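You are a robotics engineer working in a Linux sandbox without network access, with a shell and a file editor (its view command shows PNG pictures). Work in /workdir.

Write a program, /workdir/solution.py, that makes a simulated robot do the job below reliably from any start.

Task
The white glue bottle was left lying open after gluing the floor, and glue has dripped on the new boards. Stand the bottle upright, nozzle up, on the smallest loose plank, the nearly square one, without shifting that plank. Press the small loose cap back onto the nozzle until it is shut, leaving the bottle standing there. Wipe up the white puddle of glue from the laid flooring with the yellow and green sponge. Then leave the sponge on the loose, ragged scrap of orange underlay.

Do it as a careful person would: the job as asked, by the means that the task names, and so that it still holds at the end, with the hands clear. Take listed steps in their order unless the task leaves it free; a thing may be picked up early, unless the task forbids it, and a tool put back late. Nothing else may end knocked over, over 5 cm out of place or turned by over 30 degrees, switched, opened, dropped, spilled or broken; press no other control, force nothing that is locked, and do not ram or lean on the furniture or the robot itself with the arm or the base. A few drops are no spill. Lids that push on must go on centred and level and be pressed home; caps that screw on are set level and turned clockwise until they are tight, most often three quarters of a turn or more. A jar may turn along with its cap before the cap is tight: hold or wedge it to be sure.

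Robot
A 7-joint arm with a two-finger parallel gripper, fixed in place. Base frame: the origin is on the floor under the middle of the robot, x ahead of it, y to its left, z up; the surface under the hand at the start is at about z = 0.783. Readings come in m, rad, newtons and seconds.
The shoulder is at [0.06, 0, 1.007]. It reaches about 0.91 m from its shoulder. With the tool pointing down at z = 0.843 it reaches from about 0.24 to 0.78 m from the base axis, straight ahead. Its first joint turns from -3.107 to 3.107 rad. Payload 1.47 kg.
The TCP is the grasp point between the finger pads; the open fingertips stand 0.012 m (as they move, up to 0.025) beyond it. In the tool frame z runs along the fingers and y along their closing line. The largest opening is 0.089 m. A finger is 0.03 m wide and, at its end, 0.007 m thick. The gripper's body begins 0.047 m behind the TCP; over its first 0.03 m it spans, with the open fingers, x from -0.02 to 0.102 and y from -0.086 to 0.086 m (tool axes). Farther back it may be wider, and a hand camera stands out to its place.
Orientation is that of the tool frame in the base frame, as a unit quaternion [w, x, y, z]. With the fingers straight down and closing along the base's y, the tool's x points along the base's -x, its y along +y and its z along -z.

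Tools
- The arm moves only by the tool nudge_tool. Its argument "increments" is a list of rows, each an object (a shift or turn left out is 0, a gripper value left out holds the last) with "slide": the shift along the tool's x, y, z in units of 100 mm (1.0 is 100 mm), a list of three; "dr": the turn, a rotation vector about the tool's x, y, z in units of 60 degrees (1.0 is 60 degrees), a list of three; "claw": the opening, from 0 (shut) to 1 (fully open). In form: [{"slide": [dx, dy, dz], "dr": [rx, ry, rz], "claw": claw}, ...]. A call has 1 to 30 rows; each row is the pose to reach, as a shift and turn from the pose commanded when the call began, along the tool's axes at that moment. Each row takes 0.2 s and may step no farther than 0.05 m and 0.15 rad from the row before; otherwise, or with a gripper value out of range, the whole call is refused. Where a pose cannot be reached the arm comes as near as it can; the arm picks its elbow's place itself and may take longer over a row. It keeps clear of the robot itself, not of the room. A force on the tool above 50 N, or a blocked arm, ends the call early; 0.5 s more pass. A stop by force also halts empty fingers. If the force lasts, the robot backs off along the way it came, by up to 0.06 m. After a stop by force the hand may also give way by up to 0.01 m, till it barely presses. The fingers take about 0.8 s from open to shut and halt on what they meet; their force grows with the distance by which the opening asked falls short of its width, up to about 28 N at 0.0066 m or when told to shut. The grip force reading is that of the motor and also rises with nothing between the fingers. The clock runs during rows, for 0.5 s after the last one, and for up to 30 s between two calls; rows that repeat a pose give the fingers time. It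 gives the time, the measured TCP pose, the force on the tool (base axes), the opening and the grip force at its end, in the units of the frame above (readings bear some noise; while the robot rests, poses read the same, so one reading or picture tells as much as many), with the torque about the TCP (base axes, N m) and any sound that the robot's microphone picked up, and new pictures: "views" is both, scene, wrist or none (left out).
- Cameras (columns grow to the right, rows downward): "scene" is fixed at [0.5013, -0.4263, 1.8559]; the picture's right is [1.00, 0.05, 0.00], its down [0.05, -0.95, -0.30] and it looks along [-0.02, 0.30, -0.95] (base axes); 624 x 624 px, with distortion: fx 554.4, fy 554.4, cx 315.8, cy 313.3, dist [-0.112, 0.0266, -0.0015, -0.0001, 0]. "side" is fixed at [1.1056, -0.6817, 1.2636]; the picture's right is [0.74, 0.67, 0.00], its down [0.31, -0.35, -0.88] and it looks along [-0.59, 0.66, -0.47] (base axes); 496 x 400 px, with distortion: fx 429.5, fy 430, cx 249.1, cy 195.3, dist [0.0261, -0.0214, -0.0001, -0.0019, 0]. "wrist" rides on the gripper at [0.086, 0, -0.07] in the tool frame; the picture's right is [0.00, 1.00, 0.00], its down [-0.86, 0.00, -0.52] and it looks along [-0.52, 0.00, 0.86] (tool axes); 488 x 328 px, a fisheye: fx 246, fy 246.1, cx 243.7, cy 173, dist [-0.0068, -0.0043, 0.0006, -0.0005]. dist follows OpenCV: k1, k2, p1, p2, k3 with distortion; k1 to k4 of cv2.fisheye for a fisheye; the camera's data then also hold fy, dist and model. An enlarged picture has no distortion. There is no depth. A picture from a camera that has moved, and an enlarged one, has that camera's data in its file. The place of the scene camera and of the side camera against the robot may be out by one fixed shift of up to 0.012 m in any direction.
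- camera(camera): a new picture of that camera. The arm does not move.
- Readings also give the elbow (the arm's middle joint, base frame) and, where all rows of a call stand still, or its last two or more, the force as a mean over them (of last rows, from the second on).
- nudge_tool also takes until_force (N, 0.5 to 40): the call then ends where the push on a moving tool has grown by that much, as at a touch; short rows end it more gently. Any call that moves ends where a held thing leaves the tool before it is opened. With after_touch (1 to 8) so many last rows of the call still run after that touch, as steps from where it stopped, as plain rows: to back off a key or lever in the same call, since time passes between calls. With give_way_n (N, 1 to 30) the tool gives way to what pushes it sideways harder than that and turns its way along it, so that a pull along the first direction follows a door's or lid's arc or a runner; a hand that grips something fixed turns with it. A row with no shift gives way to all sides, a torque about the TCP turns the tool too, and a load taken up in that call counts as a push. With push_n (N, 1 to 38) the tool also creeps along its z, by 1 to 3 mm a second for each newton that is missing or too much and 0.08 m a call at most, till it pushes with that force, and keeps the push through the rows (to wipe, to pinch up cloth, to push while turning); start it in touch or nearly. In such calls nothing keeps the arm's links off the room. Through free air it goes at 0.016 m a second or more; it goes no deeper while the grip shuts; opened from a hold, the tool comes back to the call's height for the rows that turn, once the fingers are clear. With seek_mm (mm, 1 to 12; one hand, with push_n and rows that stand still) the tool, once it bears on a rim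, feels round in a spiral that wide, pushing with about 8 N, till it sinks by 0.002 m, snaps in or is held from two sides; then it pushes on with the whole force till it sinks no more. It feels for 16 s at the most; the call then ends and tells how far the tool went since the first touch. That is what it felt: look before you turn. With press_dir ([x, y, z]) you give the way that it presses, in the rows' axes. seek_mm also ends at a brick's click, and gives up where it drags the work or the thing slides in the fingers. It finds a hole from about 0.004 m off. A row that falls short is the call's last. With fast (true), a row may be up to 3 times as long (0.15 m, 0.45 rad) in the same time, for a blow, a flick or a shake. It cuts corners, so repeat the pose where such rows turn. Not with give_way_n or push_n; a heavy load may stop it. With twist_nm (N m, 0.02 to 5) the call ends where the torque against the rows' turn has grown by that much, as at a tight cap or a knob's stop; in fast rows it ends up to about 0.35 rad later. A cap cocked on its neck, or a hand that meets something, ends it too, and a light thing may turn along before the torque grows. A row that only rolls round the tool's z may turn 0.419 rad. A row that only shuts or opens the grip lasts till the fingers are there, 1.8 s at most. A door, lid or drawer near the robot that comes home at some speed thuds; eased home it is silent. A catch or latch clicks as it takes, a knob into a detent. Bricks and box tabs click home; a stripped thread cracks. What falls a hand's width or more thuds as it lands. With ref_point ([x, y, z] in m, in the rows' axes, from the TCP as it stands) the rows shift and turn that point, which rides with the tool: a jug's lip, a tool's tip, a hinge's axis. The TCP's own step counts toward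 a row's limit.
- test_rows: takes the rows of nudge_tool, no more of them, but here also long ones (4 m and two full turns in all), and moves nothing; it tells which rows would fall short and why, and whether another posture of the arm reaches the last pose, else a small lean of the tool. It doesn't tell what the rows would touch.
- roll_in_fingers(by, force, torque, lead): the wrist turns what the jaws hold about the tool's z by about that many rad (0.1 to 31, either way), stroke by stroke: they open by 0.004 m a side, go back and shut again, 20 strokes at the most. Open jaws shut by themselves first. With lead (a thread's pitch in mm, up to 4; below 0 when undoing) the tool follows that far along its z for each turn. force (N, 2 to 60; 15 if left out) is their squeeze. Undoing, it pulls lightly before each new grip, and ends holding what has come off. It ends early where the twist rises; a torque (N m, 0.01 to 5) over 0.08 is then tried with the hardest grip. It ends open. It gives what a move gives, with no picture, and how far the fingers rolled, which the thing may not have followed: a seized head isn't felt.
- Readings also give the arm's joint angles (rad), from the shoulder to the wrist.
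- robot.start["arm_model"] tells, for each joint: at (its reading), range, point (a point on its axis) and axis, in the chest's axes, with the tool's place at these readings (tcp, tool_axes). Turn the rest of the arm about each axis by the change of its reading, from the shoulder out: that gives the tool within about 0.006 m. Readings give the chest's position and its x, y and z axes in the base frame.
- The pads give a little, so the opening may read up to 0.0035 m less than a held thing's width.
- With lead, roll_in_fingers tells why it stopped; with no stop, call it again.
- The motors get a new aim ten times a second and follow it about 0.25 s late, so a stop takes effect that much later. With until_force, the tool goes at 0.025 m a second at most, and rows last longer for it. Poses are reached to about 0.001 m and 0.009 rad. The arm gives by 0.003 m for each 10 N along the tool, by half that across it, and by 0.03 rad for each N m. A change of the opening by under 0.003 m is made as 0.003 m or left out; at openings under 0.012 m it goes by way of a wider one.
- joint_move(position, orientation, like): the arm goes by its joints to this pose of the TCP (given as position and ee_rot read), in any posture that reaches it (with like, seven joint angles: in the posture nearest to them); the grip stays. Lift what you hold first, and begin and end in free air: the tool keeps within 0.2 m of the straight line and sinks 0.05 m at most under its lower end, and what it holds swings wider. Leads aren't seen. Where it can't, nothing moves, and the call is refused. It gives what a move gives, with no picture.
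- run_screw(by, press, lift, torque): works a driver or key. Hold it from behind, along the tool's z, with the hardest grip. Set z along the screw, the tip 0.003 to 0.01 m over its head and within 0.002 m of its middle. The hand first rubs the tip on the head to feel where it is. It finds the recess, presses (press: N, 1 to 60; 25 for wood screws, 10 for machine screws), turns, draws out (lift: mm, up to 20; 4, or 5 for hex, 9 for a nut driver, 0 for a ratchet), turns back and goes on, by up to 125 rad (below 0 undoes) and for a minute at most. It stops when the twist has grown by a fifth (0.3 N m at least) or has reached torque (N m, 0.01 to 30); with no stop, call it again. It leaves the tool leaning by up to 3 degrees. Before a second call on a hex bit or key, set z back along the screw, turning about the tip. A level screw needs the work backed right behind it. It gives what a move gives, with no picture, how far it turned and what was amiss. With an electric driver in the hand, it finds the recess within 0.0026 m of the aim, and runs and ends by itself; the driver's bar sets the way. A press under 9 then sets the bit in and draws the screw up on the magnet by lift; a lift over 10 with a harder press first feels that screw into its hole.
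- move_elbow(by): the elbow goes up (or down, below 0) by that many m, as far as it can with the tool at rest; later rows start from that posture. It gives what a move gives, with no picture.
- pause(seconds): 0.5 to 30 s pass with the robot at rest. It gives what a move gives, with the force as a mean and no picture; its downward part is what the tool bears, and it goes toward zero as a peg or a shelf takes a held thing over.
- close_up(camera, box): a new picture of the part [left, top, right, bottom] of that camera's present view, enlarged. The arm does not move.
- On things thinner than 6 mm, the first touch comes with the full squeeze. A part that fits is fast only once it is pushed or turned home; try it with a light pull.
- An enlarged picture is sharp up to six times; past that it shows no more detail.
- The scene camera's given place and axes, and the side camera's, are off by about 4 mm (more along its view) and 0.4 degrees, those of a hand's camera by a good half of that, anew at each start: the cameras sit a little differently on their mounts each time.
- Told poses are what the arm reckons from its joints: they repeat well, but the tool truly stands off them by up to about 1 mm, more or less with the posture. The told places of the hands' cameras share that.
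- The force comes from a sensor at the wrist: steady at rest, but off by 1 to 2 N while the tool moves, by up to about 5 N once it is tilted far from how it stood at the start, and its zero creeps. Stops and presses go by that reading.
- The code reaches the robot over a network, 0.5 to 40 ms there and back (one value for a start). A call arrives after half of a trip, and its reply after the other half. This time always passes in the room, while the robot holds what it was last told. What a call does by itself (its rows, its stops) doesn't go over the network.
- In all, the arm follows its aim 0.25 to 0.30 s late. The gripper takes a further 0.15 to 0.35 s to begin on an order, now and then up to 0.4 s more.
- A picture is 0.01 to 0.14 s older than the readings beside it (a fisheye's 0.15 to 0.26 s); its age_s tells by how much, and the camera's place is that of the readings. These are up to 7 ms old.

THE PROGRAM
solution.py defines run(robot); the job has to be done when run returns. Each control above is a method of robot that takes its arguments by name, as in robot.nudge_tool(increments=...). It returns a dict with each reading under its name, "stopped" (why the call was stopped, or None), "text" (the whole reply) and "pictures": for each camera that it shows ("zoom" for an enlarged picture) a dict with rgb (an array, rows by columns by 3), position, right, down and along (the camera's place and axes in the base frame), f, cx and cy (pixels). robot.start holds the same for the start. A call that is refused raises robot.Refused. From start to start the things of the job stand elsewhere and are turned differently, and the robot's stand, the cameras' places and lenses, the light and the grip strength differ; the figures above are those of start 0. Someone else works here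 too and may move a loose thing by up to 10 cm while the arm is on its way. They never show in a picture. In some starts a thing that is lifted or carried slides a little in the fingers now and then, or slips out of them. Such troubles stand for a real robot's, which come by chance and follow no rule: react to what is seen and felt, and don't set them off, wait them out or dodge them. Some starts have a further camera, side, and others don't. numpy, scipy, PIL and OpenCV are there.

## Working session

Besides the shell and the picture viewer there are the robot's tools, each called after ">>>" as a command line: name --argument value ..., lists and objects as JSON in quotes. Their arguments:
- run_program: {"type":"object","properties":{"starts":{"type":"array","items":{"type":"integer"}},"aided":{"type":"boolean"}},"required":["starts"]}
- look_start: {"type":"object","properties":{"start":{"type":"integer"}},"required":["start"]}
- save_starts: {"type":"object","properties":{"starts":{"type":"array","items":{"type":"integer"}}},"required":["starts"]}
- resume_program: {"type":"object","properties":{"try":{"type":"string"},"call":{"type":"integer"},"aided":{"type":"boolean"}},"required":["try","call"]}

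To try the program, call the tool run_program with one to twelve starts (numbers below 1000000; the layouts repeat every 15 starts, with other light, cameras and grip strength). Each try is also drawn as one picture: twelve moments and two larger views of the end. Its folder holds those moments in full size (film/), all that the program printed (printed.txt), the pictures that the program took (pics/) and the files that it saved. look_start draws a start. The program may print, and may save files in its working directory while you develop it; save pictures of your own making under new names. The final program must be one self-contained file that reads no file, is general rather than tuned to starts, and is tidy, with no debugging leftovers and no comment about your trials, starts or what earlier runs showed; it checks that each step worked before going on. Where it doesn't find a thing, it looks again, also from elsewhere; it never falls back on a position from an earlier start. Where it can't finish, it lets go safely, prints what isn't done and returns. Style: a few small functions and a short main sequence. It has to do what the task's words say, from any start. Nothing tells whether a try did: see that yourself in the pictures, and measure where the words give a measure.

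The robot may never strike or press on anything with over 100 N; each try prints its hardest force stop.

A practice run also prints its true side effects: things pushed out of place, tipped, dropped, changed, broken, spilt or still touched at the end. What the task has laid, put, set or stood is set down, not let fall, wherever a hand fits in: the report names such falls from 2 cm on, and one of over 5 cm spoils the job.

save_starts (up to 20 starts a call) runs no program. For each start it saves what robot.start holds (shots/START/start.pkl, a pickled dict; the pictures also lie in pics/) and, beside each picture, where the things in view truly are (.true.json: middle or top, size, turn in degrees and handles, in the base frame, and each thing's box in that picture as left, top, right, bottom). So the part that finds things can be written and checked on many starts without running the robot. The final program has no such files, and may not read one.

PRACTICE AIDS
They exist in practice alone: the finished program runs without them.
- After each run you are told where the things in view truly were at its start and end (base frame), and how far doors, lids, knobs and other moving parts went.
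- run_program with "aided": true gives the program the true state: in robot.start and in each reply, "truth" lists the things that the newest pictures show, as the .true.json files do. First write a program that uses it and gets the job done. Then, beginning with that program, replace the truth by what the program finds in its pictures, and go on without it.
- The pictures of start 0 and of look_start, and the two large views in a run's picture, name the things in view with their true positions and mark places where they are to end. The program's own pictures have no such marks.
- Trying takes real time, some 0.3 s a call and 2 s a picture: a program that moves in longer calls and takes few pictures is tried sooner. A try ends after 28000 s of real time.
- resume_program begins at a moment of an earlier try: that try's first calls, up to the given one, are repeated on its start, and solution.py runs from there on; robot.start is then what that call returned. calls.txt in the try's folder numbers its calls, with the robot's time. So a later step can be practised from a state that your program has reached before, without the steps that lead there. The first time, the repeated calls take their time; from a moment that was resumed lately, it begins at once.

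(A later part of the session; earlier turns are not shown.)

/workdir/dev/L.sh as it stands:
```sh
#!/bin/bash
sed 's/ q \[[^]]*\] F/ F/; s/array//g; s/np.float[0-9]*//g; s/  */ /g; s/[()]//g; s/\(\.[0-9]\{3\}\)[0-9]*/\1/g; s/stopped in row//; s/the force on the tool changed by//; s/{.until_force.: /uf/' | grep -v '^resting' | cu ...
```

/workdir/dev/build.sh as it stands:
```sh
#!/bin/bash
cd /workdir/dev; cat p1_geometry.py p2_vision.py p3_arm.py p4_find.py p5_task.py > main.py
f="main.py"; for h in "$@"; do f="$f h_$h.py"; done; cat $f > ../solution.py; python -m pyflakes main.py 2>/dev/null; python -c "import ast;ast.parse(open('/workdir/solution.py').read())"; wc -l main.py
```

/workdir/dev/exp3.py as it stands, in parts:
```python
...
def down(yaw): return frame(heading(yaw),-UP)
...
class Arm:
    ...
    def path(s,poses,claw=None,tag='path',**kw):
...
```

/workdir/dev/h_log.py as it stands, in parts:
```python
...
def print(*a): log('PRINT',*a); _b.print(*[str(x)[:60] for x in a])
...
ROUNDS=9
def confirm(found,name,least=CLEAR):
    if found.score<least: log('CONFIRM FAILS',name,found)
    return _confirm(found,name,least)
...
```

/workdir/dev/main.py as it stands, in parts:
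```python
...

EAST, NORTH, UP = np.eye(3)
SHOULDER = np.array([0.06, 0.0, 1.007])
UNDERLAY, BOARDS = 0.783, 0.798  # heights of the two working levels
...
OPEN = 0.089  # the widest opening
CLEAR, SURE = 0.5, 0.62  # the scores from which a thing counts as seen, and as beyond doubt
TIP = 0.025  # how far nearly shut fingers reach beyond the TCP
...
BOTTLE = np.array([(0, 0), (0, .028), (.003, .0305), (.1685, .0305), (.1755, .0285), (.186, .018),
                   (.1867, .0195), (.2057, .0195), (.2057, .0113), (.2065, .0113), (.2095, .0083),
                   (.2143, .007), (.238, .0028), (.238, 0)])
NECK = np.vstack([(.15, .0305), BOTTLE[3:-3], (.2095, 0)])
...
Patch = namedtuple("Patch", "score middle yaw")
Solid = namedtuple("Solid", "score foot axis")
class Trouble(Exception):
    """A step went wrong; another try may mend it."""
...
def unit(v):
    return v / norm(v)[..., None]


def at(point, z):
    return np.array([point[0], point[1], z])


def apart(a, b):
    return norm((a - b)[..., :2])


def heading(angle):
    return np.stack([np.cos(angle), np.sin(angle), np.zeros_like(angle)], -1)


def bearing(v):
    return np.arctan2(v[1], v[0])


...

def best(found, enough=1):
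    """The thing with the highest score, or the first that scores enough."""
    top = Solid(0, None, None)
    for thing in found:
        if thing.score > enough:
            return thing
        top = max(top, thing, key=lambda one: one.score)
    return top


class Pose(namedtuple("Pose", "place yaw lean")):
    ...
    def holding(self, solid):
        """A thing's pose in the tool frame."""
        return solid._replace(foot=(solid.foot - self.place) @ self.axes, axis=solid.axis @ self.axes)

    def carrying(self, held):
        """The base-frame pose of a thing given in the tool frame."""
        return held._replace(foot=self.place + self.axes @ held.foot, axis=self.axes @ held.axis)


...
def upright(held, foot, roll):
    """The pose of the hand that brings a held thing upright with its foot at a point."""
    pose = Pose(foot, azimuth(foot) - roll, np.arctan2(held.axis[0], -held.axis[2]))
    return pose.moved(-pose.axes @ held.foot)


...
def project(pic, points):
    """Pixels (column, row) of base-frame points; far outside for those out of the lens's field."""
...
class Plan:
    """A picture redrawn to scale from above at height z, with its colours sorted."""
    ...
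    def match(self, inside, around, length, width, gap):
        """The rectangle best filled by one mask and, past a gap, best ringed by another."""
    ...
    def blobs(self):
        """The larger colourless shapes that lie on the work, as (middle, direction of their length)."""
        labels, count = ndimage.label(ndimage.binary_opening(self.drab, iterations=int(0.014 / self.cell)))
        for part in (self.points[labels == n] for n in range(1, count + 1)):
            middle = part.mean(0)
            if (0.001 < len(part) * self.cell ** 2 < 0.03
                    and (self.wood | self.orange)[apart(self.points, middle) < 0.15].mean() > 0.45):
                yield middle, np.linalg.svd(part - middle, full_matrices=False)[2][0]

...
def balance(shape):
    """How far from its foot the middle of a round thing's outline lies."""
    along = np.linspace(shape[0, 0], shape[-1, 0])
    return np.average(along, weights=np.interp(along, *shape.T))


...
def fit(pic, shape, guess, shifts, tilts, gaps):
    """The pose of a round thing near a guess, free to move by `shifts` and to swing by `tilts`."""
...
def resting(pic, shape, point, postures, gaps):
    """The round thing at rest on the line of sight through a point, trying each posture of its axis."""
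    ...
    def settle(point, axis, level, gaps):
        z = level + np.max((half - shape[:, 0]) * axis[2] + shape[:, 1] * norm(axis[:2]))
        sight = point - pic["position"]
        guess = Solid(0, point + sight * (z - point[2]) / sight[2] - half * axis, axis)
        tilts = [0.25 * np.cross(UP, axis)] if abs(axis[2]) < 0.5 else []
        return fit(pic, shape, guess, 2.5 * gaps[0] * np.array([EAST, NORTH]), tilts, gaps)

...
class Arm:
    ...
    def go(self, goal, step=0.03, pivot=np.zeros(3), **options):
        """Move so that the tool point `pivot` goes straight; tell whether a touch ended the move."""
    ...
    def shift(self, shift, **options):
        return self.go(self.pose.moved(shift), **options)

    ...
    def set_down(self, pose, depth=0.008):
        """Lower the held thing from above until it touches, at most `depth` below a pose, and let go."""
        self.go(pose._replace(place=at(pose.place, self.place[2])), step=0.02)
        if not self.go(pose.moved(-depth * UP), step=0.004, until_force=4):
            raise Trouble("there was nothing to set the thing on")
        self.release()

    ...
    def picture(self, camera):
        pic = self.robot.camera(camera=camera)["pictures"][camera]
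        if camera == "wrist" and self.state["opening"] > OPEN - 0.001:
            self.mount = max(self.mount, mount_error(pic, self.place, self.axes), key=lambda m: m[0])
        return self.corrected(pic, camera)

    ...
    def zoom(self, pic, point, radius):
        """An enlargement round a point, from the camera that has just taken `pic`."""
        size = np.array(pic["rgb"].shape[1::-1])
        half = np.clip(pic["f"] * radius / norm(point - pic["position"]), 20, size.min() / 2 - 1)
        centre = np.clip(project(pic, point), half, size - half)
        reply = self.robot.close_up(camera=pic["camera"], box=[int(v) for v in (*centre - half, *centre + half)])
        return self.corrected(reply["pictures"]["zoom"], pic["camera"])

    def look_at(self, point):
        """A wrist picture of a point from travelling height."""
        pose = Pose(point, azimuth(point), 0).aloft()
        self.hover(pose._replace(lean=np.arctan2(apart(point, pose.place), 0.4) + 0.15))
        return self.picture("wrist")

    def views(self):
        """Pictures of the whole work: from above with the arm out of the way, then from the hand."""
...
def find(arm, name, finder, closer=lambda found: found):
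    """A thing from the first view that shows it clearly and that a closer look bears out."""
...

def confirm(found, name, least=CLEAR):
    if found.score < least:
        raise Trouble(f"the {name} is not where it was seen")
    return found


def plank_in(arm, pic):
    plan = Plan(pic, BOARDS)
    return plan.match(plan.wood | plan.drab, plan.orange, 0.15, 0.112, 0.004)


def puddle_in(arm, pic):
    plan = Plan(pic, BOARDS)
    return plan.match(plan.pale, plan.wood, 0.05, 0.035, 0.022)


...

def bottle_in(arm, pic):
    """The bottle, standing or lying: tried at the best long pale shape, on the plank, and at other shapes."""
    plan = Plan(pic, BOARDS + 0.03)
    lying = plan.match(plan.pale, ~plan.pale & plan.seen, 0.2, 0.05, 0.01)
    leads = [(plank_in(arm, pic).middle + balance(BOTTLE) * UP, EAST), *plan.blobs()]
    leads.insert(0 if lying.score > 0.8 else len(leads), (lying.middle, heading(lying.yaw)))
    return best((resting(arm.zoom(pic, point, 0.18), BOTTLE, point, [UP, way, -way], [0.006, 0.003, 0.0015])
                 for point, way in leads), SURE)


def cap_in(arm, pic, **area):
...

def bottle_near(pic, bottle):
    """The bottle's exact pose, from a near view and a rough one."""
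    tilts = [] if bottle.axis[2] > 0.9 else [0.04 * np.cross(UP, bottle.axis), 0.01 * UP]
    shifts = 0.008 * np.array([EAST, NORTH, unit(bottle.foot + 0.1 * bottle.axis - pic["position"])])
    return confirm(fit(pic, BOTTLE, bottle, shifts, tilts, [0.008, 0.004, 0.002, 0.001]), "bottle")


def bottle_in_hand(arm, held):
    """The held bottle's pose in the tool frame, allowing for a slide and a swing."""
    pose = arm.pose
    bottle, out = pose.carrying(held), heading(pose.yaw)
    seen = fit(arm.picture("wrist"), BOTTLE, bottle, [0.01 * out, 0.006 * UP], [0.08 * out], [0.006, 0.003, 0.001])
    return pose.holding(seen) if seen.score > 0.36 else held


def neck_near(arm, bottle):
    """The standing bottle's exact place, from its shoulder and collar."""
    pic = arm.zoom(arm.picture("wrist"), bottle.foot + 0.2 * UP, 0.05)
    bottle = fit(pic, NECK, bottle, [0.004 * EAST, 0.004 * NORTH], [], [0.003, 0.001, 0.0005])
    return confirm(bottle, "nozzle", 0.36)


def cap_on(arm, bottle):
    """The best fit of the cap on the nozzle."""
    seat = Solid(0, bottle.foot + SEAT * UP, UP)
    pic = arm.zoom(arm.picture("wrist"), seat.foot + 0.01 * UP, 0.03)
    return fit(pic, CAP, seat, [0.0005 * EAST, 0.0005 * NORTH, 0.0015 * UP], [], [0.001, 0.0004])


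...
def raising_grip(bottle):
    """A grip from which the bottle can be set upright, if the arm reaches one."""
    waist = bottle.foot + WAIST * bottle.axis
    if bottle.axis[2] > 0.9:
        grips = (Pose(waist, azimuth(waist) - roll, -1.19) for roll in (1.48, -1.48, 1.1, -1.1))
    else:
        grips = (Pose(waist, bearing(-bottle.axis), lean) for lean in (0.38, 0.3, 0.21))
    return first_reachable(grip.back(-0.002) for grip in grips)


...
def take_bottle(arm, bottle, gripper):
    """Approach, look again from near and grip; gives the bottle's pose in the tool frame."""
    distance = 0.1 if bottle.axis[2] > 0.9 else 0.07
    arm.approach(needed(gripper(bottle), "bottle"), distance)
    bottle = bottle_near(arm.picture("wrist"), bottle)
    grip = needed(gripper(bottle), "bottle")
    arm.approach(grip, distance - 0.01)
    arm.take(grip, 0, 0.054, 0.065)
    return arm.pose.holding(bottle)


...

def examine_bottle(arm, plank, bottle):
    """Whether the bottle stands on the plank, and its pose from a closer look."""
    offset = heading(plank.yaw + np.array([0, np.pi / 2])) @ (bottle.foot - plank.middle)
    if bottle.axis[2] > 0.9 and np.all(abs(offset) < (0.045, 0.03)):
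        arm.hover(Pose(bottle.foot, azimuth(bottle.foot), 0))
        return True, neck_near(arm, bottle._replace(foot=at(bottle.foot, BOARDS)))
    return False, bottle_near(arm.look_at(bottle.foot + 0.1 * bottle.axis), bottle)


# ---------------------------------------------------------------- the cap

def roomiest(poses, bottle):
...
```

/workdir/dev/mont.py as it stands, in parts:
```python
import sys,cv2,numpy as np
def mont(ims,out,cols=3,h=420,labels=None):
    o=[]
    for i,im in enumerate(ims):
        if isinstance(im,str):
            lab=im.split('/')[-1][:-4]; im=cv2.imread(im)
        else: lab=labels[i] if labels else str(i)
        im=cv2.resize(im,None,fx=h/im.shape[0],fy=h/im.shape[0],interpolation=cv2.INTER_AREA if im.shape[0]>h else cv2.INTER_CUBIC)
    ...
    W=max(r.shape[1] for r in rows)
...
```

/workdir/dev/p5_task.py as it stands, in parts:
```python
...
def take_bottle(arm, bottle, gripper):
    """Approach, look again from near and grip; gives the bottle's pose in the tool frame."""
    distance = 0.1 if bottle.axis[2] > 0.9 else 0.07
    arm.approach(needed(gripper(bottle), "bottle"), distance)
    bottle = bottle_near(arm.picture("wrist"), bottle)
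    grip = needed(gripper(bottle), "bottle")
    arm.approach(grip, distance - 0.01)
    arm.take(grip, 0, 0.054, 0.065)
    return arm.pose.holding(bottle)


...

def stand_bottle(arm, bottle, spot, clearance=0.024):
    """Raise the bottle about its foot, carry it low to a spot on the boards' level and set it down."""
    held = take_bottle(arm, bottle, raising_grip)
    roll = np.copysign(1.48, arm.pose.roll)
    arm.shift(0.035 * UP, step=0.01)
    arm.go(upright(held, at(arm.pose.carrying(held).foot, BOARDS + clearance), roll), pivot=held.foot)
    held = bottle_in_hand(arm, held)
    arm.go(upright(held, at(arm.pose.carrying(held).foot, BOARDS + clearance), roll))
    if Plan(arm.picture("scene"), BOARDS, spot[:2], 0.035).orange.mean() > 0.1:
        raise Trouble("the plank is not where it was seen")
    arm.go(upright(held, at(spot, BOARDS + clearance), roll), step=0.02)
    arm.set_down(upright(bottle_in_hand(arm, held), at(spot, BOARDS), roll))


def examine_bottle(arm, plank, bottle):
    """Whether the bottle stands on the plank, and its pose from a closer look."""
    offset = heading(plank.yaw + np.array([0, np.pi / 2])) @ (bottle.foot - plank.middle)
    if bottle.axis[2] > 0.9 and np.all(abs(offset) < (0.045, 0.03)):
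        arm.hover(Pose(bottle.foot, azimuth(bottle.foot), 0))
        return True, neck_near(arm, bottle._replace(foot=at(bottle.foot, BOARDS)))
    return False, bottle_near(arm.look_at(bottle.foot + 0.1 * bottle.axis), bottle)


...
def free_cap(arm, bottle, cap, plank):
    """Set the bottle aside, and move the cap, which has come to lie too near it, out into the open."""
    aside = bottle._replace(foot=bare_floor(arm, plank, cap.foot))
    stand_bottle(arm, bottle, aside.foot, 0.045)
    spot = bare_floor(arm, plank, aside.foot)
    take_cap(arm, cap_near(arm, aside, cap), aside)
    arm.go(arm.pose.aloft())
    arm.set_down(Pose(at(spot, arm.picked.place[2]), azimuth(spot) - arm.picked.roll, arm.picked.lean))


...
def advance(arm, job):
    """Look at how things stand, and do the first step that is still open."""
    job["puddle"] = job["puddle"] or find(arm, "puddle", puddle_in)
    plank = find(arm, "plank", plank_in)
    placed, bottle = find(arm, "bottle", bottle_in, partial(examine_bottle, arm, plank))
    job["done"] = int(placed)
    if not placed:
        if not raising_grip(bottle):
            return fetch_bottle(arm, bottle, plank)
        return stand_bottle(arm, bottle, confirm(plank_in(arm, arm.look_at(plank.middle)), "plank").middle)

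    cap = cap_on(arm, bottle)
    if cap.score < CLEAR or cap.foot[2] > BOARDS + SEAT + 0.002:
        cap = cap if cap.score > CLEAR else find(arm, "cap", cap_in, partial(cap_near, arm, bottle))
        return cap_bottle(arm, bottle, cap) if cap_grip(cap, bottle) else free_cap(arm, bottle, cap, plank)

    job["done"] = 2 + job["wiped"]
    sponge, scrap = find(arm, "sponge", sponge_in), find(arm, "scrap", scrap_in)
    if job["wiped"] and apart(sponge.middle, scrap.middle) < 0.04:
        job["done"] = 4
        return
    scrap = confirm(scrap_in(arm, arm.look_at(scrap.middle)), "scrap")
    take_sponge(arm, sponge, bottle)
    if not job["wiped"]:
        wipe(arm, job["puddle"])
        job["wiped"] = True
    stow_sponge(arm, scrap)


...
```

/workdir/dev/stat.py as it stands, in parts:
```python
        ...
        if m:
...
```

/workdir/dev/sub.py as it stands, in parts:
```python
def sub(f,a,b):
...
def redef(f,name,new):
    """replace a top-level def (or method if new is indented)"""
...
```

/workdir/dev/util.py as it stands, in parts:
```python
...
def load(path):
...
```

```bash
cd /workdir/dev; python - <<'E'
from sub import *
redef(4,'find','''def find(arm, name, finder, closer=lambda found: found, least=SURE):
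    """A thing from the first view that shows it clearly and that a closer look bears out."""
    for pic in arm.views():
        found = finder(arm, pic)
        if found.score > least:
            with suppress(Trouble):
                return closer(found)
    raise Trouble(f"the {name} is nowhere to be seen")
''')
sub(4,'def confirm(found, name, least=CLEAR):','def confirm(found, name, least=SURE):')
redef(4,'bottle_in','''def bottle_in(arm, pic):
    """The bottle, standing or lying: tried at long pale shapes, on the plank, and at other shapes."""
    plan = Plan(pic, BOARDS + 0.03)
    masks = (plan.pale & (plan.tint > tint) for tint in (0.82, 0.88, 0.93))
    leads = [plan.match(mask, ~mask & plan.seen, 0.2, 0.05, 0.01) for mask in masks]
    leads += [Patch(0.8, plank_in(arm, pic).middle + balance(BOTTLE) * UP, 0.0), *plan.blobs()]
    return best((resting(arm.zoom(pic, middle, 0.18), BOTTLE, middle, [UP, heading(yaw), -heading(yaw)],
                         [0.006, 0.003, 0.0015])
                 for _, middle, yaw in sorted(leads, key=lambda lead: -lead.score)), SURE)
''')
sub(2,'''"""The larger colourless shapes that lie on the work, as (middle, direction of their length)."""''','''"""The larger colourless shapes that lie on the work."""''')
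sub(2,'yield middle, np.linalg.svd(part - middle, full_matrices=False)[2][0]','yield Patch(0.7, middle, bearing(np.linalg.svd(part - middle, full_matrices=False)[2][0]))')
redef(4,'bottle_near','''def bottle_near(pic, bottle):
    """The bottle's exact pose, from a near view and a guess that may be close or rough."""
    tilts = [] if bottle.axis[2] > 0.9 else [5 * np.cross(UP, bottle.axis), UP]
    shifts = [EAST, NORTH, unit(bottle.foot + 0.1 * bottle.axis - pic["position"])]
    return confirm(best(fit(pic, BOTTLE, bottle, np.multiply(shifts, slack), np.multiply(tilts, slack),
                            np.geomspace(slack, 0.001, 4)) for slack in (0.003, 0.008)), "bottle", FAINT)
''')
redef(4,'bottle_in_hand','''def bottle_in_hand(arm, held):
    """The held bottle's pose in the tool frame, allowing for a sideways slide and a swing."""
    pose = arm.pose
    bottle, out = pose.carrying(held), heading(pose.yaw)
    seen = fit(arm.picture("wrist"), BOTTLE, bottle, [0.01 * out], [0.08 * out], [0.006, 0.003, 0.001])
    return pose.holding(seen) if seen.score > 0.33 else held
''')
redef(4,'neck_near','''def neck_near(arm, bottle):
    """The standing bottle's exact place, from its shoulder and collar."""
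    pic = arm.zoom(arm.picture("wrist"), bottle.foot + 0.2 * UP, 0.06)
    return confirm(best((fit(pic, NECK, bottle, [slack * EAST, slack * NORTH], [], np.geomspace(slack, 0.0005, 4))
                         for slack in (0.003, 0.008, 0.012)), CLEAR), "nozzle", FAINT)
''')
sub(1,"CLEAR, SURE = 0.5, 0.62  # the scores from which a thing counts as seen, and as beyond doubt","FAINT, CLEAR, SURE = 0.41, 0.5, 0.62  # scores from which a thing is glimpsed, seen, and beyond doubt")
sub(5,'''find(arm, "bottle", bottle_in, partial(examine_bottle, arm, plank))''','''find(arm, "bottle", bottle_in, partial(examine_bottle, arm, plank), FAINT)''')
sub(5,'''find(arm, "cap", cap_in, partial(cap_near, arm, bottle))''','''find(arm, "cap", cap_in, partial(cap_near, arm, bottle), CLEAR)''')
redef(5,'stand_bottle','''def stand_bottle(arm, bottle, spot):
    """Raise the bottle about its foot, carry it low to a spot on the boards' level and set it down."""
    held = take_bottle(arm, bottle, raising_grip)
    roll, height = np.copysign(1.48, arm.pose.roll), BOARDS + 0.05
    arm.shift(0.035 * UP, step=0.01)
    arm.go(upright(held, at(arm.pose.carrying(held).foot, height), roll), pivot=held.foot)
    held = bottle_in_hand(arm, held)
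    arm.go(upright(held, at(arm.pose.carrying(held).foot, height), roll))
    if Plan(arm.picture("scene"), BOARDS, spot[:2], 0.035).orange.mean() > 0.1:
        raise Trouble("the plank is not where it was seen")
    arm.go(upright(held, at(spot, height), roll), step=0.02)
    arm.set_down(upright(bottle_in_hand(arm, held), at(spot, BOARDS), roll), 0.015)
''')
sub(5,"stand_bottle(arm, bottle, aside.foot, 0.045)","stand_bottle(arm, bottle, aside.foot)")
E
sed -i 's/def confirm(found,name,least=CLEAR)/def confirm(found,name,least=SURE)/' h_log.py; ./build.sh log; grep -n "confirm(" p5_task.py; grep -n "neck_near\|CONFIRM" ../runs/016_start116/log.txt | head -5 | cut -c1-220; grep -A3 "bottle_in .*tilt 0" ../runs/016_start116/log.txt | ./L.sh | head; ls ../runs/016_start116/pics | grep png | sed -n 55,100p | tr '\n' ' '
```

```text
954 main.py
125:    return confirm(cap_in(arm, arm.picture("wrist"), middle=cap.foot[:2], reach=0.05, cell=0.001), "cap", 0.55)
205:    grip = sponge_grip(confirm(sponge_in(arm, arm.picture("wrist")), "sponge"), bottle)
303:        return stand_bottle(arm, bottle, confirm(plank_in(arm, arm.look_at(plank.middle)), "plank").middle)
315:    scrap = confirm(scrap_in(arm, arm.look_at(scrap.middle)), "scrap")
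86:CONFIRM FAILS bottle Solid(score=np.float32(0.40251908), foot=array([ 0.4956, -0.0076,  0.8152]), axis=array([ 0.6897,  0.7241, -0.0001]))
114:CONFIRM FAILS bottle Solid(score=np.float32(0.40630364), foot=array([ 0.4988, -0.006 ,  0.8177]), axis=array([0.6884, 0.7253, 0.0052]))
142:CONFIRM FAILS bottle Solid(score=np.float32(0.39635655), foot=array([ 0.4949, -0.0079,  0.8159]), axis=array([0.6918, 0.7221, 0.005 ]))
196:CONFIRM FAILS nozzle Solid(score=np.float32(0.229823), foot=array([0.3376, 0.0504, 0.798 ]), axis=array([0., 0., 1.]))
208:CONFIRM FAILS nozzle Solid(score=np.float32(0.22875044), foot=array([0.3372, 0.0505, 0.798 ]), axis=array([0., 0., 1.]))
bottle_in [236s] 0.68, [0.330, 0.057, 0.783 ], [0., 0., 1.] err [ 2.3 18.5 -15. ] tilt 0
 181 nudge 241.2 [0.116, -0.325, 1.13] F [0.1, 0.0, 0.3] 0.088 0.1 
 182 nudge 241.9 [0.116, -0.325, 1.130] F [0.3, -0.1, 0.2] 0.088 0.0 
 183 joint 244.4 [0.330, 0.057, 1.130] F [0.1, -0.3, 0.3] 0.088 0.1 
--
bottle_in [250s] 0.66, [0.330, 0.057, 0.783 ], [0., 0., 1.] err [ 2.3 18.5 -15. ] tilt 0
 193 nudge 253.4 [0.117, 0.325, 1.129] F [-0.1, 0.0, 0.0] 0.088 0.1 
 194 nudge 254.2 [0.117, 0.325, 1.129] F [0.0, 0.0, 0.0] 0.088 0.1 
 195 joint 256.3 [0.330, 0.057, 1.130] F [-0.1, 0.0, 0.2] 0.088 0.0 
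--
197_wrist.png 207_scene.png 208_scene.png 209_zoom.png 214_wrist.png 215_zoom.png 221_scene.png 222_zoom.png 227_wrist.png 228_zoom.png 233_wrist.png 234_zoom.png 236_zoom.png 237_zoom.png 242_wrist.png 243_zoom.png 244_zoom.png 245_zoom.png 251_wrist.png 252_zoom.png 253_zoom.png 254_zoom.png 259_wrist.png 260_zoom.png 261_zoom.png 262_zoom.png 268_wrist.png 269_zoom.png 270_zoom.png 271_zoom.png 278_scene.png 279_scene.png 280_zoom.png 285_wrist.png 286_zoom.png 291_scene.png 292_zoom.png 297_wrist.png 298_zoom.png 303_wrist.png 304_zoom.png 305_zoom.png 306_zoom.png 312_wrist.png 313_zoom.png 314_zoom.png 
```

```bash
cd /workdir; cat > dev/t_x.py <<'E'
import sys,time,glob,re; sys.path.insert(0,'/workdir/dev')
from util import load,shot,truth,overlay,mont
exec(open('/workdir/dev/main.py').read())
np.set_printoptions(precision=4,suppress=True,linewidth=200)
def Z(d,n): return load(glob.glob(f'/workdir/runs/{d}/pics/{n:03d}_*.png')[0])
b=Solid(0,np.array([.489,-.015,.811]),unit(np.array([.681,.731,0])))
for n in (97,128):
  for d in (0,.008,-.008):
    t=time.time(); print(bottle_near(Z('016_start116',n),b._replace(foot=b.foot+d*b.axis)),time.time()-t)
class A:
    def picture(s,c): return None
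    def zoom(s,*a): return Z('016_start116',215)
for f in [(.33,.057),(.345,.05),(.31,.025),(.33,.04)]:
    t=time.time(); print(neck_near(A(),Solid(0,np.array([*f,.798]),UP)),time.time()-t)
E
python dev/t_x.py
```

```text
Solid(score=np.float32(0.63595283), foot=array([ 0.4876, -0.0167,  0.8087]), axis=array([ 0.685 ,  0.7285, -0.0008])) 0.5684370994567871
Solid(score=np.float32(0.6193623), foot=array([ 0.4893, -0.0149,  0.8072]), axis=array([ 0.6853,  0.7283, -0.0018])) 0.5709264278411865
Solid(score=np.float32(0.62935936), foot=array([ 0.4875, -0.0168,  0.8088]), axis=array([ 0.6853,  0.7282, -0.0012])) 0.5509445667266846
Solid(score=np.float32(0.6585124), foot=array([ 0.49  , -0.016 ,  0.8101]), axis=array([0.6844, 0.7291, 0.    ])) 0.5629575252532959
Solid(score=np.float32(0.6172277), foot=array([ 0.4917, -0.0144,  0.8092]), axis=array([ 0.6836,  0.7299, -0.0011])) 0.5604279041290283
Solid(score=np.float32(0.5800006), foot=array([ 0.488 , -0.0182,  0.8116]), axis=array([0.6847, 0.7289, 0.0003])) 0.738370418548584
Solid(score=np.float32(0.571128), foot=array([0.3266, 0.0389, 0.798 ]), axis=array([0., 0., 1.])) 0.6202890872955322Traceback (most recent call last):
  File "/workdir/dev/t_x.py", line 14, in <module>
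    t=time.time(); print(neck_near(A(),Solid(0,np.array([*f,.798]),UP)),time.time()-t)
                         ~~~~~~~~~^^^^^^^^^^^^^^^^^^^^^^^^^^^^^^^^^^^^^
  File "<string>", line 600, in neck_near
  File "<string>", line 533, in confirm
Trouble: the nozzle is not where it was seen
```

```bash
cd /workdir; cat > dev/t_x.py <<'E'
import sys,time,glob,re; sys.path.insert(0,'/workdir/dev')
from util import load,shot,truth,overlay,mont
exec(open('/workdir/dev/main.py').read())
np.set_printoptions(precision=4,suppress=True,linewidth=200)
def Z(d,n): return load(glob.glob(f'/workdir/runs/{d}/pics/{n:03d}_*.png')[0])
w=Z('016_start116',214); z=Z('016_start116',215); t0=np.array([.3266,.0389,.798])
mont([w['rgb'][:,:,::-1].copy(),z['rgb'][:,:,::-1].copy()],'/workdir/pics/m.png',2,400)
for name,shape,sl,gaps in [('neck',NECK,.012,[.006,.003,.001]),('neck',NECK,.012,[.004,.002,.001]),('neck',NECK,.015,[.012,.005,.002,.001]),('bottle',BOTTLE,.012,[.006,.003,.001]),('bottle',BOTTLE,.012,[.012,.005,.002,.001])]:
    out=[]
    for r in (.012,.02,.028):
        for a in np.arange(6):
            f=fit(w,shape,Solid(0,t0+r*heading(a*1.05),UP),[sl*EAST,sl*NORTH],[],gaps); out.append(int(apart(f.foot,t0)*1000))
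    print(name,sl,gaps,out,f.score)
E
python dev/t_x.py
```

```text
neck 0.012 [0.006, 0.003, 0.001] [37, 37, 1, 1, 1, 1, 37, 37, 1, 1, 1, 1, 37, 37, 1, 1, 1, 1] 0.4799136
neck 0.012 [0.004, 0.002, 0.001] [1, 1, 1, 1, 1, 1, 1, 1, 1, 1, 1, 1, 1, 37, 1, 1, 1, 1] 0.48080486
neck 0.015 [0.012, 0.005, 0.002, 0.001] [37, 37, 37, 36, 37, 37, 37, 37, 37, 32, 37, 37, 37, 37, 33, 73, 34, 37] 0.28508866
bottle 0.012 [0.006, 0.003, 0.001] [1, 1, 1, 1, 1, 1, 1, 1, 1, 1, 1, 1, 1, 1, 1, 1, 1, 1] 0.681105
bottle 0.012 [0.012, 0.005, 0.002, 0.001] [1, 1, 1, 1, 1, 1, 1, 1, 1, 1, 1, 1, 1, 1, 1, 1, 1, 1] 0.68130845
```

View /workdir/pics/m.png

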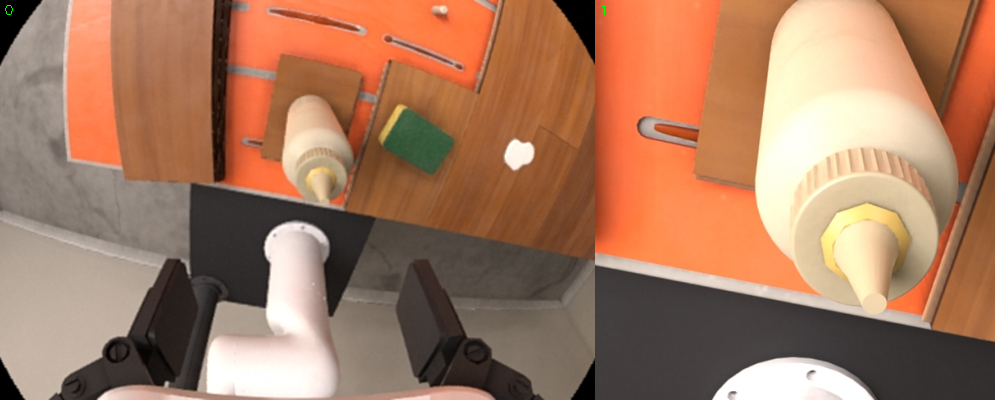

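```bash
cd /workdir/dev; python - <<'E'
from sub import *
redef(4,'neck_near','''def neck_near(arm, bottle):
    """The standing bottle's exact place, from its shoulder and collar."""
    pic = arm.zoom(arm.picture("wrist"), bottle.foot + 0.2 * UP, 0.05)
    return confirm(fit(pic, NECK, bottle, 0.004 * FLAT, [], [0.003, 0.001, 0.0005]), "nozzle", FAINT)
''')
redef(4,'bottle_near','''def bottle_near(pic, bottle):
    """The bottle's exact pose from a near view; the guess may be rough if it is lying."""
    if standing(bottle):
        return confirm(fit(pic, BOTTLE, bottle, 0.001 * FLAT, [], [0.002, 0.001]), "bottle", FAINT)
    shifts = np.vstack([FLAT, unit(bottle.foot + 0.1 * bottle.axis - pic["position"])])
    tilts = np.array([5 * np.cross(UP, bottle.axis), UP])
    return confirm(best(fit(pic, BOTTLE, bottle, slack * shifts, slack * tilts, np.geomspace(slack, 0.001, 4))
                        for slack in (0.003, 0.008)), "bottle", CLEAR)
''')
redef(5,'examine_bottle','''def examine_bottle(arm, plank, bottle):
    """Whether the bottle stands on the plank, and its pose from a closer look."""
    pic = arm.look_at(bottle.foot + 0.1 * bottle.axis)
    if not standing(bottle):
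        return False, bottle_near(pic, bottle)
    offset = heading(plank.yaw + np.array([0, np.pi / 2])) @ (bottle.foot - plank.middle)
    placed = np.all(abs(offset) < (0.045, 0.03))
    guesses = (bottle._replace(foot=at(bottle.foot, level)) for level in (BOARDS, BOARDS if placed else UNDERLAY))
    return placed, neck_near(arm, best(fit(pic, BOTTLE, guess, 0.012 * FLAT, [], [0.006, 0.003, 0.001])
                                       for guess in guesses))
''')
sub(1,"EAST, NORTH, UP = np.eye(3)\n","FLAT, UP = np.eye(3)[:2], np.eye(3)[2]\n")
sub(2,"2.5 * gaps[0] * np.array([EAST, NORTH])","2.5 * gaps[0] * FLAT")
sub(4,"[0.0005 * EAST, 0.0005 * NORTH, 0.0015 * UP]","np.diag([0.0005, 0.0005, 0.0015])")
sub(1,'''def best(found''','''def standing(thing):
    return thing.axis[2] > 0.9


def best(found''')
sub(5,"    if bottle.axis[2] > 0.9:\n        grips","    if standing(bottle):\n        grips")
sub(5,"distance = 0.1 if bottle.axis[2] > 0.9 else 0.07","distance = 0.1 if standing(bottle) else 0.07")
E
./build.sh log; grep -n "EAST\|NORTH" main.py
```

```text
962 main.py
```

>>> run_program --starts '[115,116,119,120,121,122,123,124,125,126]' --aided true

```text
start 115: the program ran to its end; ended at 373 s after 250 calls; force stops 0; side effects: none; picture: runs/017_start115/film.png
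truly, at the start (base frame, m): floor glue bottle middle [0.7, 0.128, 0.813], turned -73.0 degrees; short plank middle [0.328, 0.087, 0.79], turned 0.0 degrees; sponge middle [0.251, -0.057, 0.814]; underlay scrap middle [0.621, -0.416, 0.799], turned 175.0 degrees; nozzle cap middle [0.53, -0.05, 0.796], turned -90.0 degrees
truly, at the end (base frame, m): floor glue bottle middle [0.332, 0.087, 0.917], turned -158.0 degrees; short plank middle [0.328, 0.088, 0.79], turned 0.0 degrees; sponge middle [0.641, -0.417, 0.817]; underlay scrap middle [0.621, -0.416, 0.799], turned 175.0 degrees; nozzle cap middle [0.332, 0.087, 1.028], turned -65.0 degrees
The job is done.
real 555s

start 116: the program ran to its end; ended at 484 s after 318 calls; force stops 0; side effects: none; picture: runs/017_start116/film.png
truly, at the start (base frame, m): floor glue bottle middle [0.7, 0.078, 0.813], turned -73.0 degrees; short plank middle [0.328, 0.037, 0.79], turned 0.0 degrees; sponge middle [0.337, -0.115, 0.814]; underlay scrap middle [0.57, -0.579, 0.799], turned -101.0 degrees; nozzle cap middle [0.53, -0.1, 0.796], turned -90.0 degrees
truly, at the end (base frame, m): floor glue bottle middle [0.331, 0.036, 0.917], turned 22.0 degrees; short plank middle [0.328, 0.037, 0.79], turned 0.0 degrees; sponge middle [0.575, -0.564, 0.817]; underlay scrap middle [0.569, -0.578, 0.799], turned -101.0 degrees; nozzle cap middle [0.331, 0.036, 1.028], turned -58.0 degrees
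Looking again: the fingers lost their hold
The job is done.
real 665s

start 119: the program ran to its end; ended at 420 s after 279 calls; force stops 0; side effects: none; picture: runs/017_start119/film.png
truly, at the start (base frame, m): floor glue bottle middle [0.8, 0.078, 0.813], turned -73.0 degrees; short plank middle [0.428, 0.037, 0.79], turned 0.0 degrees; sponge middle [0.342, -0.304, 0.814]; underlay scrap middle [0.667, -0.448, 0.799], turned 9.0 degrees; nozzle cap middle [0.63, -0.1, 0.796], turned -90.0 degrees
truly, at the end (base frame, m): floor glue bottle middle [0.429, 0.04, 0.917], turned 21.0 degrees; short plank middle [0.428, 0.038, 0.79], turned 0.0 degrees; sponge middle [0.656, -0.452, 0.817]; underlay scrap middle [0.666, -0.448, 0.799], turned 9.0 degrees; nozzle cap middle [0.429, 0.04, 1.028], turned -72.0 degrees
The job is done.
real 628s

start 120: the program ran to its end; ended at 374 s after 260 calls; force stops 0; side effects: none; picture: runs/017_start120/film.png
truly, at the start (base frame, m): floor glue bottle middle [0.7, 0.178, 0.813], turned -73.0 degrees; short plank middle [0.328, 0.137, 0.79], turned 0.0 degrees; sponge middle [0.258, -0.026, 0.814]; underlay scrap middle [0.646, -0.337, 0.799], turned -2.0 degrees; nozzle cap middle [0.53, 0.0, 0.796], turned -90.0 degrees
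truly, at the end (base frame, m): floor glue bottle middle [0.332, 0.133, 0.917], turned -150.0 degrees; short plank middle [0.328, 0.138, 0.79], turned 0.0 degrees; sponge middle [0.636, -0.341, 0.817]; underlay scrap middle [0.646, -0.337, 0.799], turned -2.0 degrees; nozzle cap middle [0.332, 0.133, 1.028], turned -64.0 degrees
The job is done.
real 561s

start 121: the program ran to its end; ended at 446 s after 305 calls; force stops 0; side effects: none; picture: runs/017_start121/film.png
truly, at the start (base frame, m): floor glue bottle middle [0.75, 0.178, 0.813], turned -73.0 degrees; short plank middle [0.378, 0.137, 0.79], turned 0.0 degrees; sponge middle [0.383, -0.022, 0.814]; underlay scrap middle [0.605, -0.461, 0.799], turned 61.0 degrees
truly, at the end (base frame, m): floor glue bottle middle [0.382, 0.137, 0.917], turned -136.0 degrees; short plank middle [0.378, 0.137, 0.79], turned 0.0 degrees; sponge middle [0.602, -0.477, 0.817]; underlay scrap middle [0.603, -0.461, 0.799], turned 61.0 degrees; nozzle cap middle [0.382, 0.137, 1.028], turned -66.0 degrees
Looking again: the fingers lost their hold
The job is done.
real 620s

start 122: the program ran to its end; ended at 383 s after 260 calls; force stops 0; side effects: none; picture: runs/017_start122/film.png
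truly, at the start (base frame, m): floor glue bottle middle [0.75, 0.128, 0.813], turned -73.0 degrees; short plank middle [0.378, 0.087, 0.79], turned 0.0 degrees; sponge middle [0.403, -0.135, 0.814]; underlay scrap middle [0.706, -0.488, 0.799], turned -46.0 degrees; full plank middle [0.705, 0.342, 0.82], turned -82.0 degrees; full plank middle [0.701, 0.333, 0.805], turned -83.0 degrees; full plank middle [0.697, 0.324, 0.79], turned -84.0 degrees; nozzle cap middle [0.58, -0.05, 0.796], turned -90.0 degrees
truly, at the end (base frame, m): floor glue bottle middle [0.379, 0.088, 0.917], turned 30.0 degrees; short plank middle [0.378, 0.087, 0.79], turned 0.0 degrees; sponge middle [0.702, -0.481, 0.817]; underlay scrap middle [0.705, -0.487, 0.799], turned -46.0 degrees; nozzle cap middle [0.379, 0.088, 1.028], turned -65.0 degrees
The job is done.
real 589s

start 123: the program ran to its end; ended at 399 s after 273 calls; force stops 0; side effects: none; picture: runs/017_start123/film.png
truly, at the start (base frame, m): floor glue bottle middle [0.7, 0.128, 0.813], turned -73.0 degrees; short plank middle [0.328, 0.087, 0.79], turned 0.0 degrees; sponge middle [0.347, -0.067, 0.814]; underlay scrap middle [0.559, -0.489, 0.799], turned -107.0 degrees; nozzle cap middle [0.53, -0.05, 0.796], turned -90.0 degrees
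truly, at the end (base frame, m): floor glue bottle middle [0.331, 0.088, 0.917], turned -158.0 degrees; short plank middle [0.328, 0.087, 0.79], turned 0.0 degrees; sponge middle [0.563, -0.476, 0.817]; underlay scrap middle [0.558, -0.489, 0.799], turned -107.0 degrees; nozzle cap middle [0.331, 0.088, 1.028], turned -65.0 degrees
The job is done.
real 613s

start 124: the program ran to its end; ended at 377 s after 257 calls; force stops 0; side effects: none; picture: runs/017_start124/film.png
truly, at the start (base frame, m): floor glue bottle middle [0.75, 0.178, 0.813], turned -73.0 degrees; short plank middle [0.378, 0.137, 0.79], turned 0.0 degrees; sponge middle [0.332, -0.01, 0.814]; underlay scrap middle [0.704, -0.385, 0.799], turned -25.0 degrees; nozzle cap middle [0.58, 0.0, 0.796], turned -90.0 degrees; full plank middle [0.705, 0.392, 0.82], turned -82.0 degrees; full plank middle [0.701, 0.383, 0.805], turned -83.0 degrees; full plank middle [0.697, 0.374, 0.79], turned -84.0 degrees
truly, at the end (base frame, m): floor glue bottle middle [0.383, 0.138, 0.917], turned -153.0 degrees; short plank middle [0.378, 0.137, 0.79], turned 0.0 degrees; sponge middle [0.694, -0.382, 0.817]; underlay scrap middle [0.704, -0.384, 0.799], turned -25.0 degrees; nozzle cap middle [0.383, 0.138, 1.028], turned -67.0 degrees
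The job is done.
real 586s

start 125: the program ran to its end; ended at 408 s after 279 calls; force stops 0; side effects: none; picture: runs/017_start125/film.png
truly, at the start (base frame, m): floor glue bottle middle [0.7, 0.278, 0.813], turned -73.0 degrees; short plank middle [0.328, 0.237, 0.79], turned 0.0 degrees; sponge middle [0.274, 0.077, 0.814]; underlay scrap middle [0.641, -0.357, 0.799], turned -130.0 degrees; nozzle cap middle [0.53, 0.1, 0.796], turned -90.0 degrees; full plank middle [0.651, 0.483, 0.805], turned -83.0 degrees; full plank middle [0.647, 0.474, 0.79], turned -84.0 degrees; full plank middle [0.655, 0.492, 0.82], turned -82.0 degrees
truly, at the end (base frame, m): floor glue bottle middle [0.333, 0.237, 0.917], turned -135.0 degrees; short plank middle [0.328, 0.237, 0.79], turned 0.0 degrees; sponge middle [0.657, -0.348, 0.817]; underlay scrap middle [0.64, -0.357, 0.799], turned -129.0 degrees; nozzle cap middle [0.333, 0.237, 1.028], turned -36.0 degrees
Looking again: the fingers lost their hold
The job is done.
real 570s

start 126: the program ran to its end; ended at 363 s after 241 calls; force stops 0; side effects: none; picture: runs/017_start126/film.png
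truly, at the start (base frame, m): floor glue bottle middle [0.75, 0.328, 0.813], turned -73.0 degrees; short plank middle [0.378, 0.287, 0.79], turned 0.0 degrees; sponge middle [0.314, 0.132, 0.814]; underlay scrap middle [0.768, -0.265, 0.799], turned -32.0 degrees; nozzle cap middle [0.58, 0.15, 0.796], turned -90.0 degrees
truly, at the end (base frame, m): floor glue bottle middle [0.383, 0.288, 0.917], turned -134.0 degrees; short plank middle [0.378, 0.287, 0.79], turned 0.0 degrees; sponge middle [0.762, -0.261, 0.817]; underlay scrap middle [0.767, -0.264, 0.799], turned -32.0 degrees; nozzle cap middle [0.383, 0.288, 1.028], turned -67.0 degrees
The job is done.
real 556s
```

```bash
cd /workdir; cat dev/t_glue.py; for d in runs/017*; do echo $d $(grep glue_left $d/log.txt | awk '{print $3}' | tr '\n' ' '); done; python dev/stat.py 017; ls runs/017_start126/film | tr '\n' ' '
```

```text
import sys,time,glob,re; sys.path.insert(0,'/workdir/dev')
from util import load,shot,truth,overlay,mont
exec(open('/workdir/dev/main.py').read())
ims=[];labs=[]
for d in sorted(glob.glob(f'/workdir/runs/{sys.argv[1]}*')):
    L=open(d+'/log.txt').read()
    if 'glue_left' not in L: continue
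    m=re.search(r'puddle_in.*?array\(\[(.*?)\]',L); c=np.array(eval(m.group(1)))
    W=[load(f) for f in sorted(glob.glob(d+'/pics/*_wrist.png'))]
    W=[w for w in W if abs(w['position'][2]-BOARDS-.26)<.004 and apart(w['position'],c)<.16]
    for k in range(0,len(W)-2,3):
        if len(sys.argv)>2 and k+3<len(W)-2: continue
        out=np.zeros((280,280,3),np.uint8); bestv=np.full((280,280),9.)
        for w in W[k:k+3]:
            p=Plan(w,BOARDS,c[:2],0.14,0.001); uv=project(w,p.points)[:280,:280]
            rgb=cv2.remap(w['rgb'],uv,None,cv2.INTER_LINEAR); v=abs(uv[...,1]-60)/100; v[(uv[...,1]<1)|(uv[...,1]>112)]=9
            out[v<bestv]=rgb[v<bestv]; bestv=np.minimum(v,bestv)
        ims.append(out[::-1,:,::-1].copy()); labs.append(d[-3:]+f' {k//3}')
mont(ims,'/workdir/pics/m.png',6,250,labs)
runs/017_start115 966 0
runs/017_start116 937 134 0
runs/017_start119 946 8
runs/017_start120 959 0
runs/017_start121 934 6
runs/017_start122 949 0
runs/017_start123 963 9
runs/017_start124 936 0
runs/017_start125 939 0
runs/017_start126 964 0
puddle_in 10 [0 0 0 0 0 0 0 0 0 0 0 0 0 0]
plank_in 116 true [0.8  0.81 0.94 0.97] err mean [2.  2.1 8. ] max [12.5 11.5  8. ] false []
resting 303 [44 14 12  5 15 23 35 28 23  0  0  0  0  0]
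bottle_in 53 true [0.54 0.57 0.62 0.69] err mean [1.  2.3 1.9] max [11.1 19.1 15.5] false []
bottle_near 42 true [0.54 0.57 0.62 0.69] err mean [0.1 0.6 0.9] max [4.6 5.7 7.9] false []
cap_in 37 true [0.47 0.56 0.71 0.73] err mean [ 1.  -0.3  0.9] max [12.3  8.4 15.5] false []
free_spot 11 [0 0 0 0 0 0 0 0 0 0 0 0 0 0]
bottle_in_hand 20 true [0.4  0.41 0.46 0.5 ] err mean [-0.1 -0.7  0.8] max [1.5 2.9 7.1] false []
neck_near 42 true [0.46 0.5  0.54 0.64] err mean [-0.2 -0.6  0. ] max [1.7 1.7 0. ] false []
cap_on 32 true [0.59 0.61 0.64 0.66] err mean [-0.7 -0.7  0.2] max [1.8 1.5 0.7] false [0.23 0.23 0.23 0.27]
cap_in_hand 21 true [0.46 0.47 0.57 0.62] err mean [-0.8 -0.5  0.4] max [1.7 1.6 2. ] false []
sponge_in 30 true [0.92 0.94 0.95 0.97] err mean [ 1.3 -0.5 13. ] max [13.7 11.5 14. ] false []
scrap_in 30 true [0.7  0.79 0.89 0.94] err mean [-0.8  2.4 -1. ] max [20.3 22.4  1. ] false []
00_0s.png 01_20s.png 02_42s.png 03_71s.png 04_96s.png 05_122s.png 06_153s.png 07_186s.png 08_223s.png 09_317s.png 10_345s.png 11_363s.png 
```

```bash
cd /workdir; cat > dev/t_end.py <<'E'
# mosaics of the floor round the puddle after the last wipe (from the wrist looks), works with or without the log
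import sys,time,glob,re; sys.path.insert(0,'/workdir/dev')
from util import load,shot,truth,overlay,mont
exec(open('/workdir/dev/main.py').read())
ims=[];labs=[]
for d in sorted(glob.glob(f'/workdir/runs/{sys.argv[1]}*')):
    S=sorted(glob.glob(d+'/pics/*_scene.png'))
    c=puddle_in(None,load(S[1])).middle
    W=[load(f) for f in sorted(glob.glob(d+'/pics/*_wrist.png'))]
    W=[w for w in W if abs(w['position'][2]-BOARDS-.37)<.004 and apart(w['position'],c)<.17]
    if len(W)<3: print('no wipe',d); continue
    out=np.zeros((320,320,3),np.uint8); bestv=np.full((320,320),9.)
    for w in W[-3:]:
        p=Plan(w,BOARDS,c[:2],0.16,0.001); uv=project(w,p.points)[:320,:320]
        rgb=cv2.remap(w['rgb'],uv,None,cv2.INTER_LINEAR); v=abs(uv[...,1]-60)/100; v[(uv[...,1]<1)|(uv[...,1]>112)]=9
        out[v<bestv]=rgb[v<bestv]; bestv=np.minimum(v,bestv)
    ims.append(out[::-1,:,::-1].copy()); labs.append(d[-3:]+f' {len(W)//3}')
mont(ims,'/workdir/pics/m.png',5,300,labs)
E
python dev/t_end.py 017
```

```text
(no output)
```

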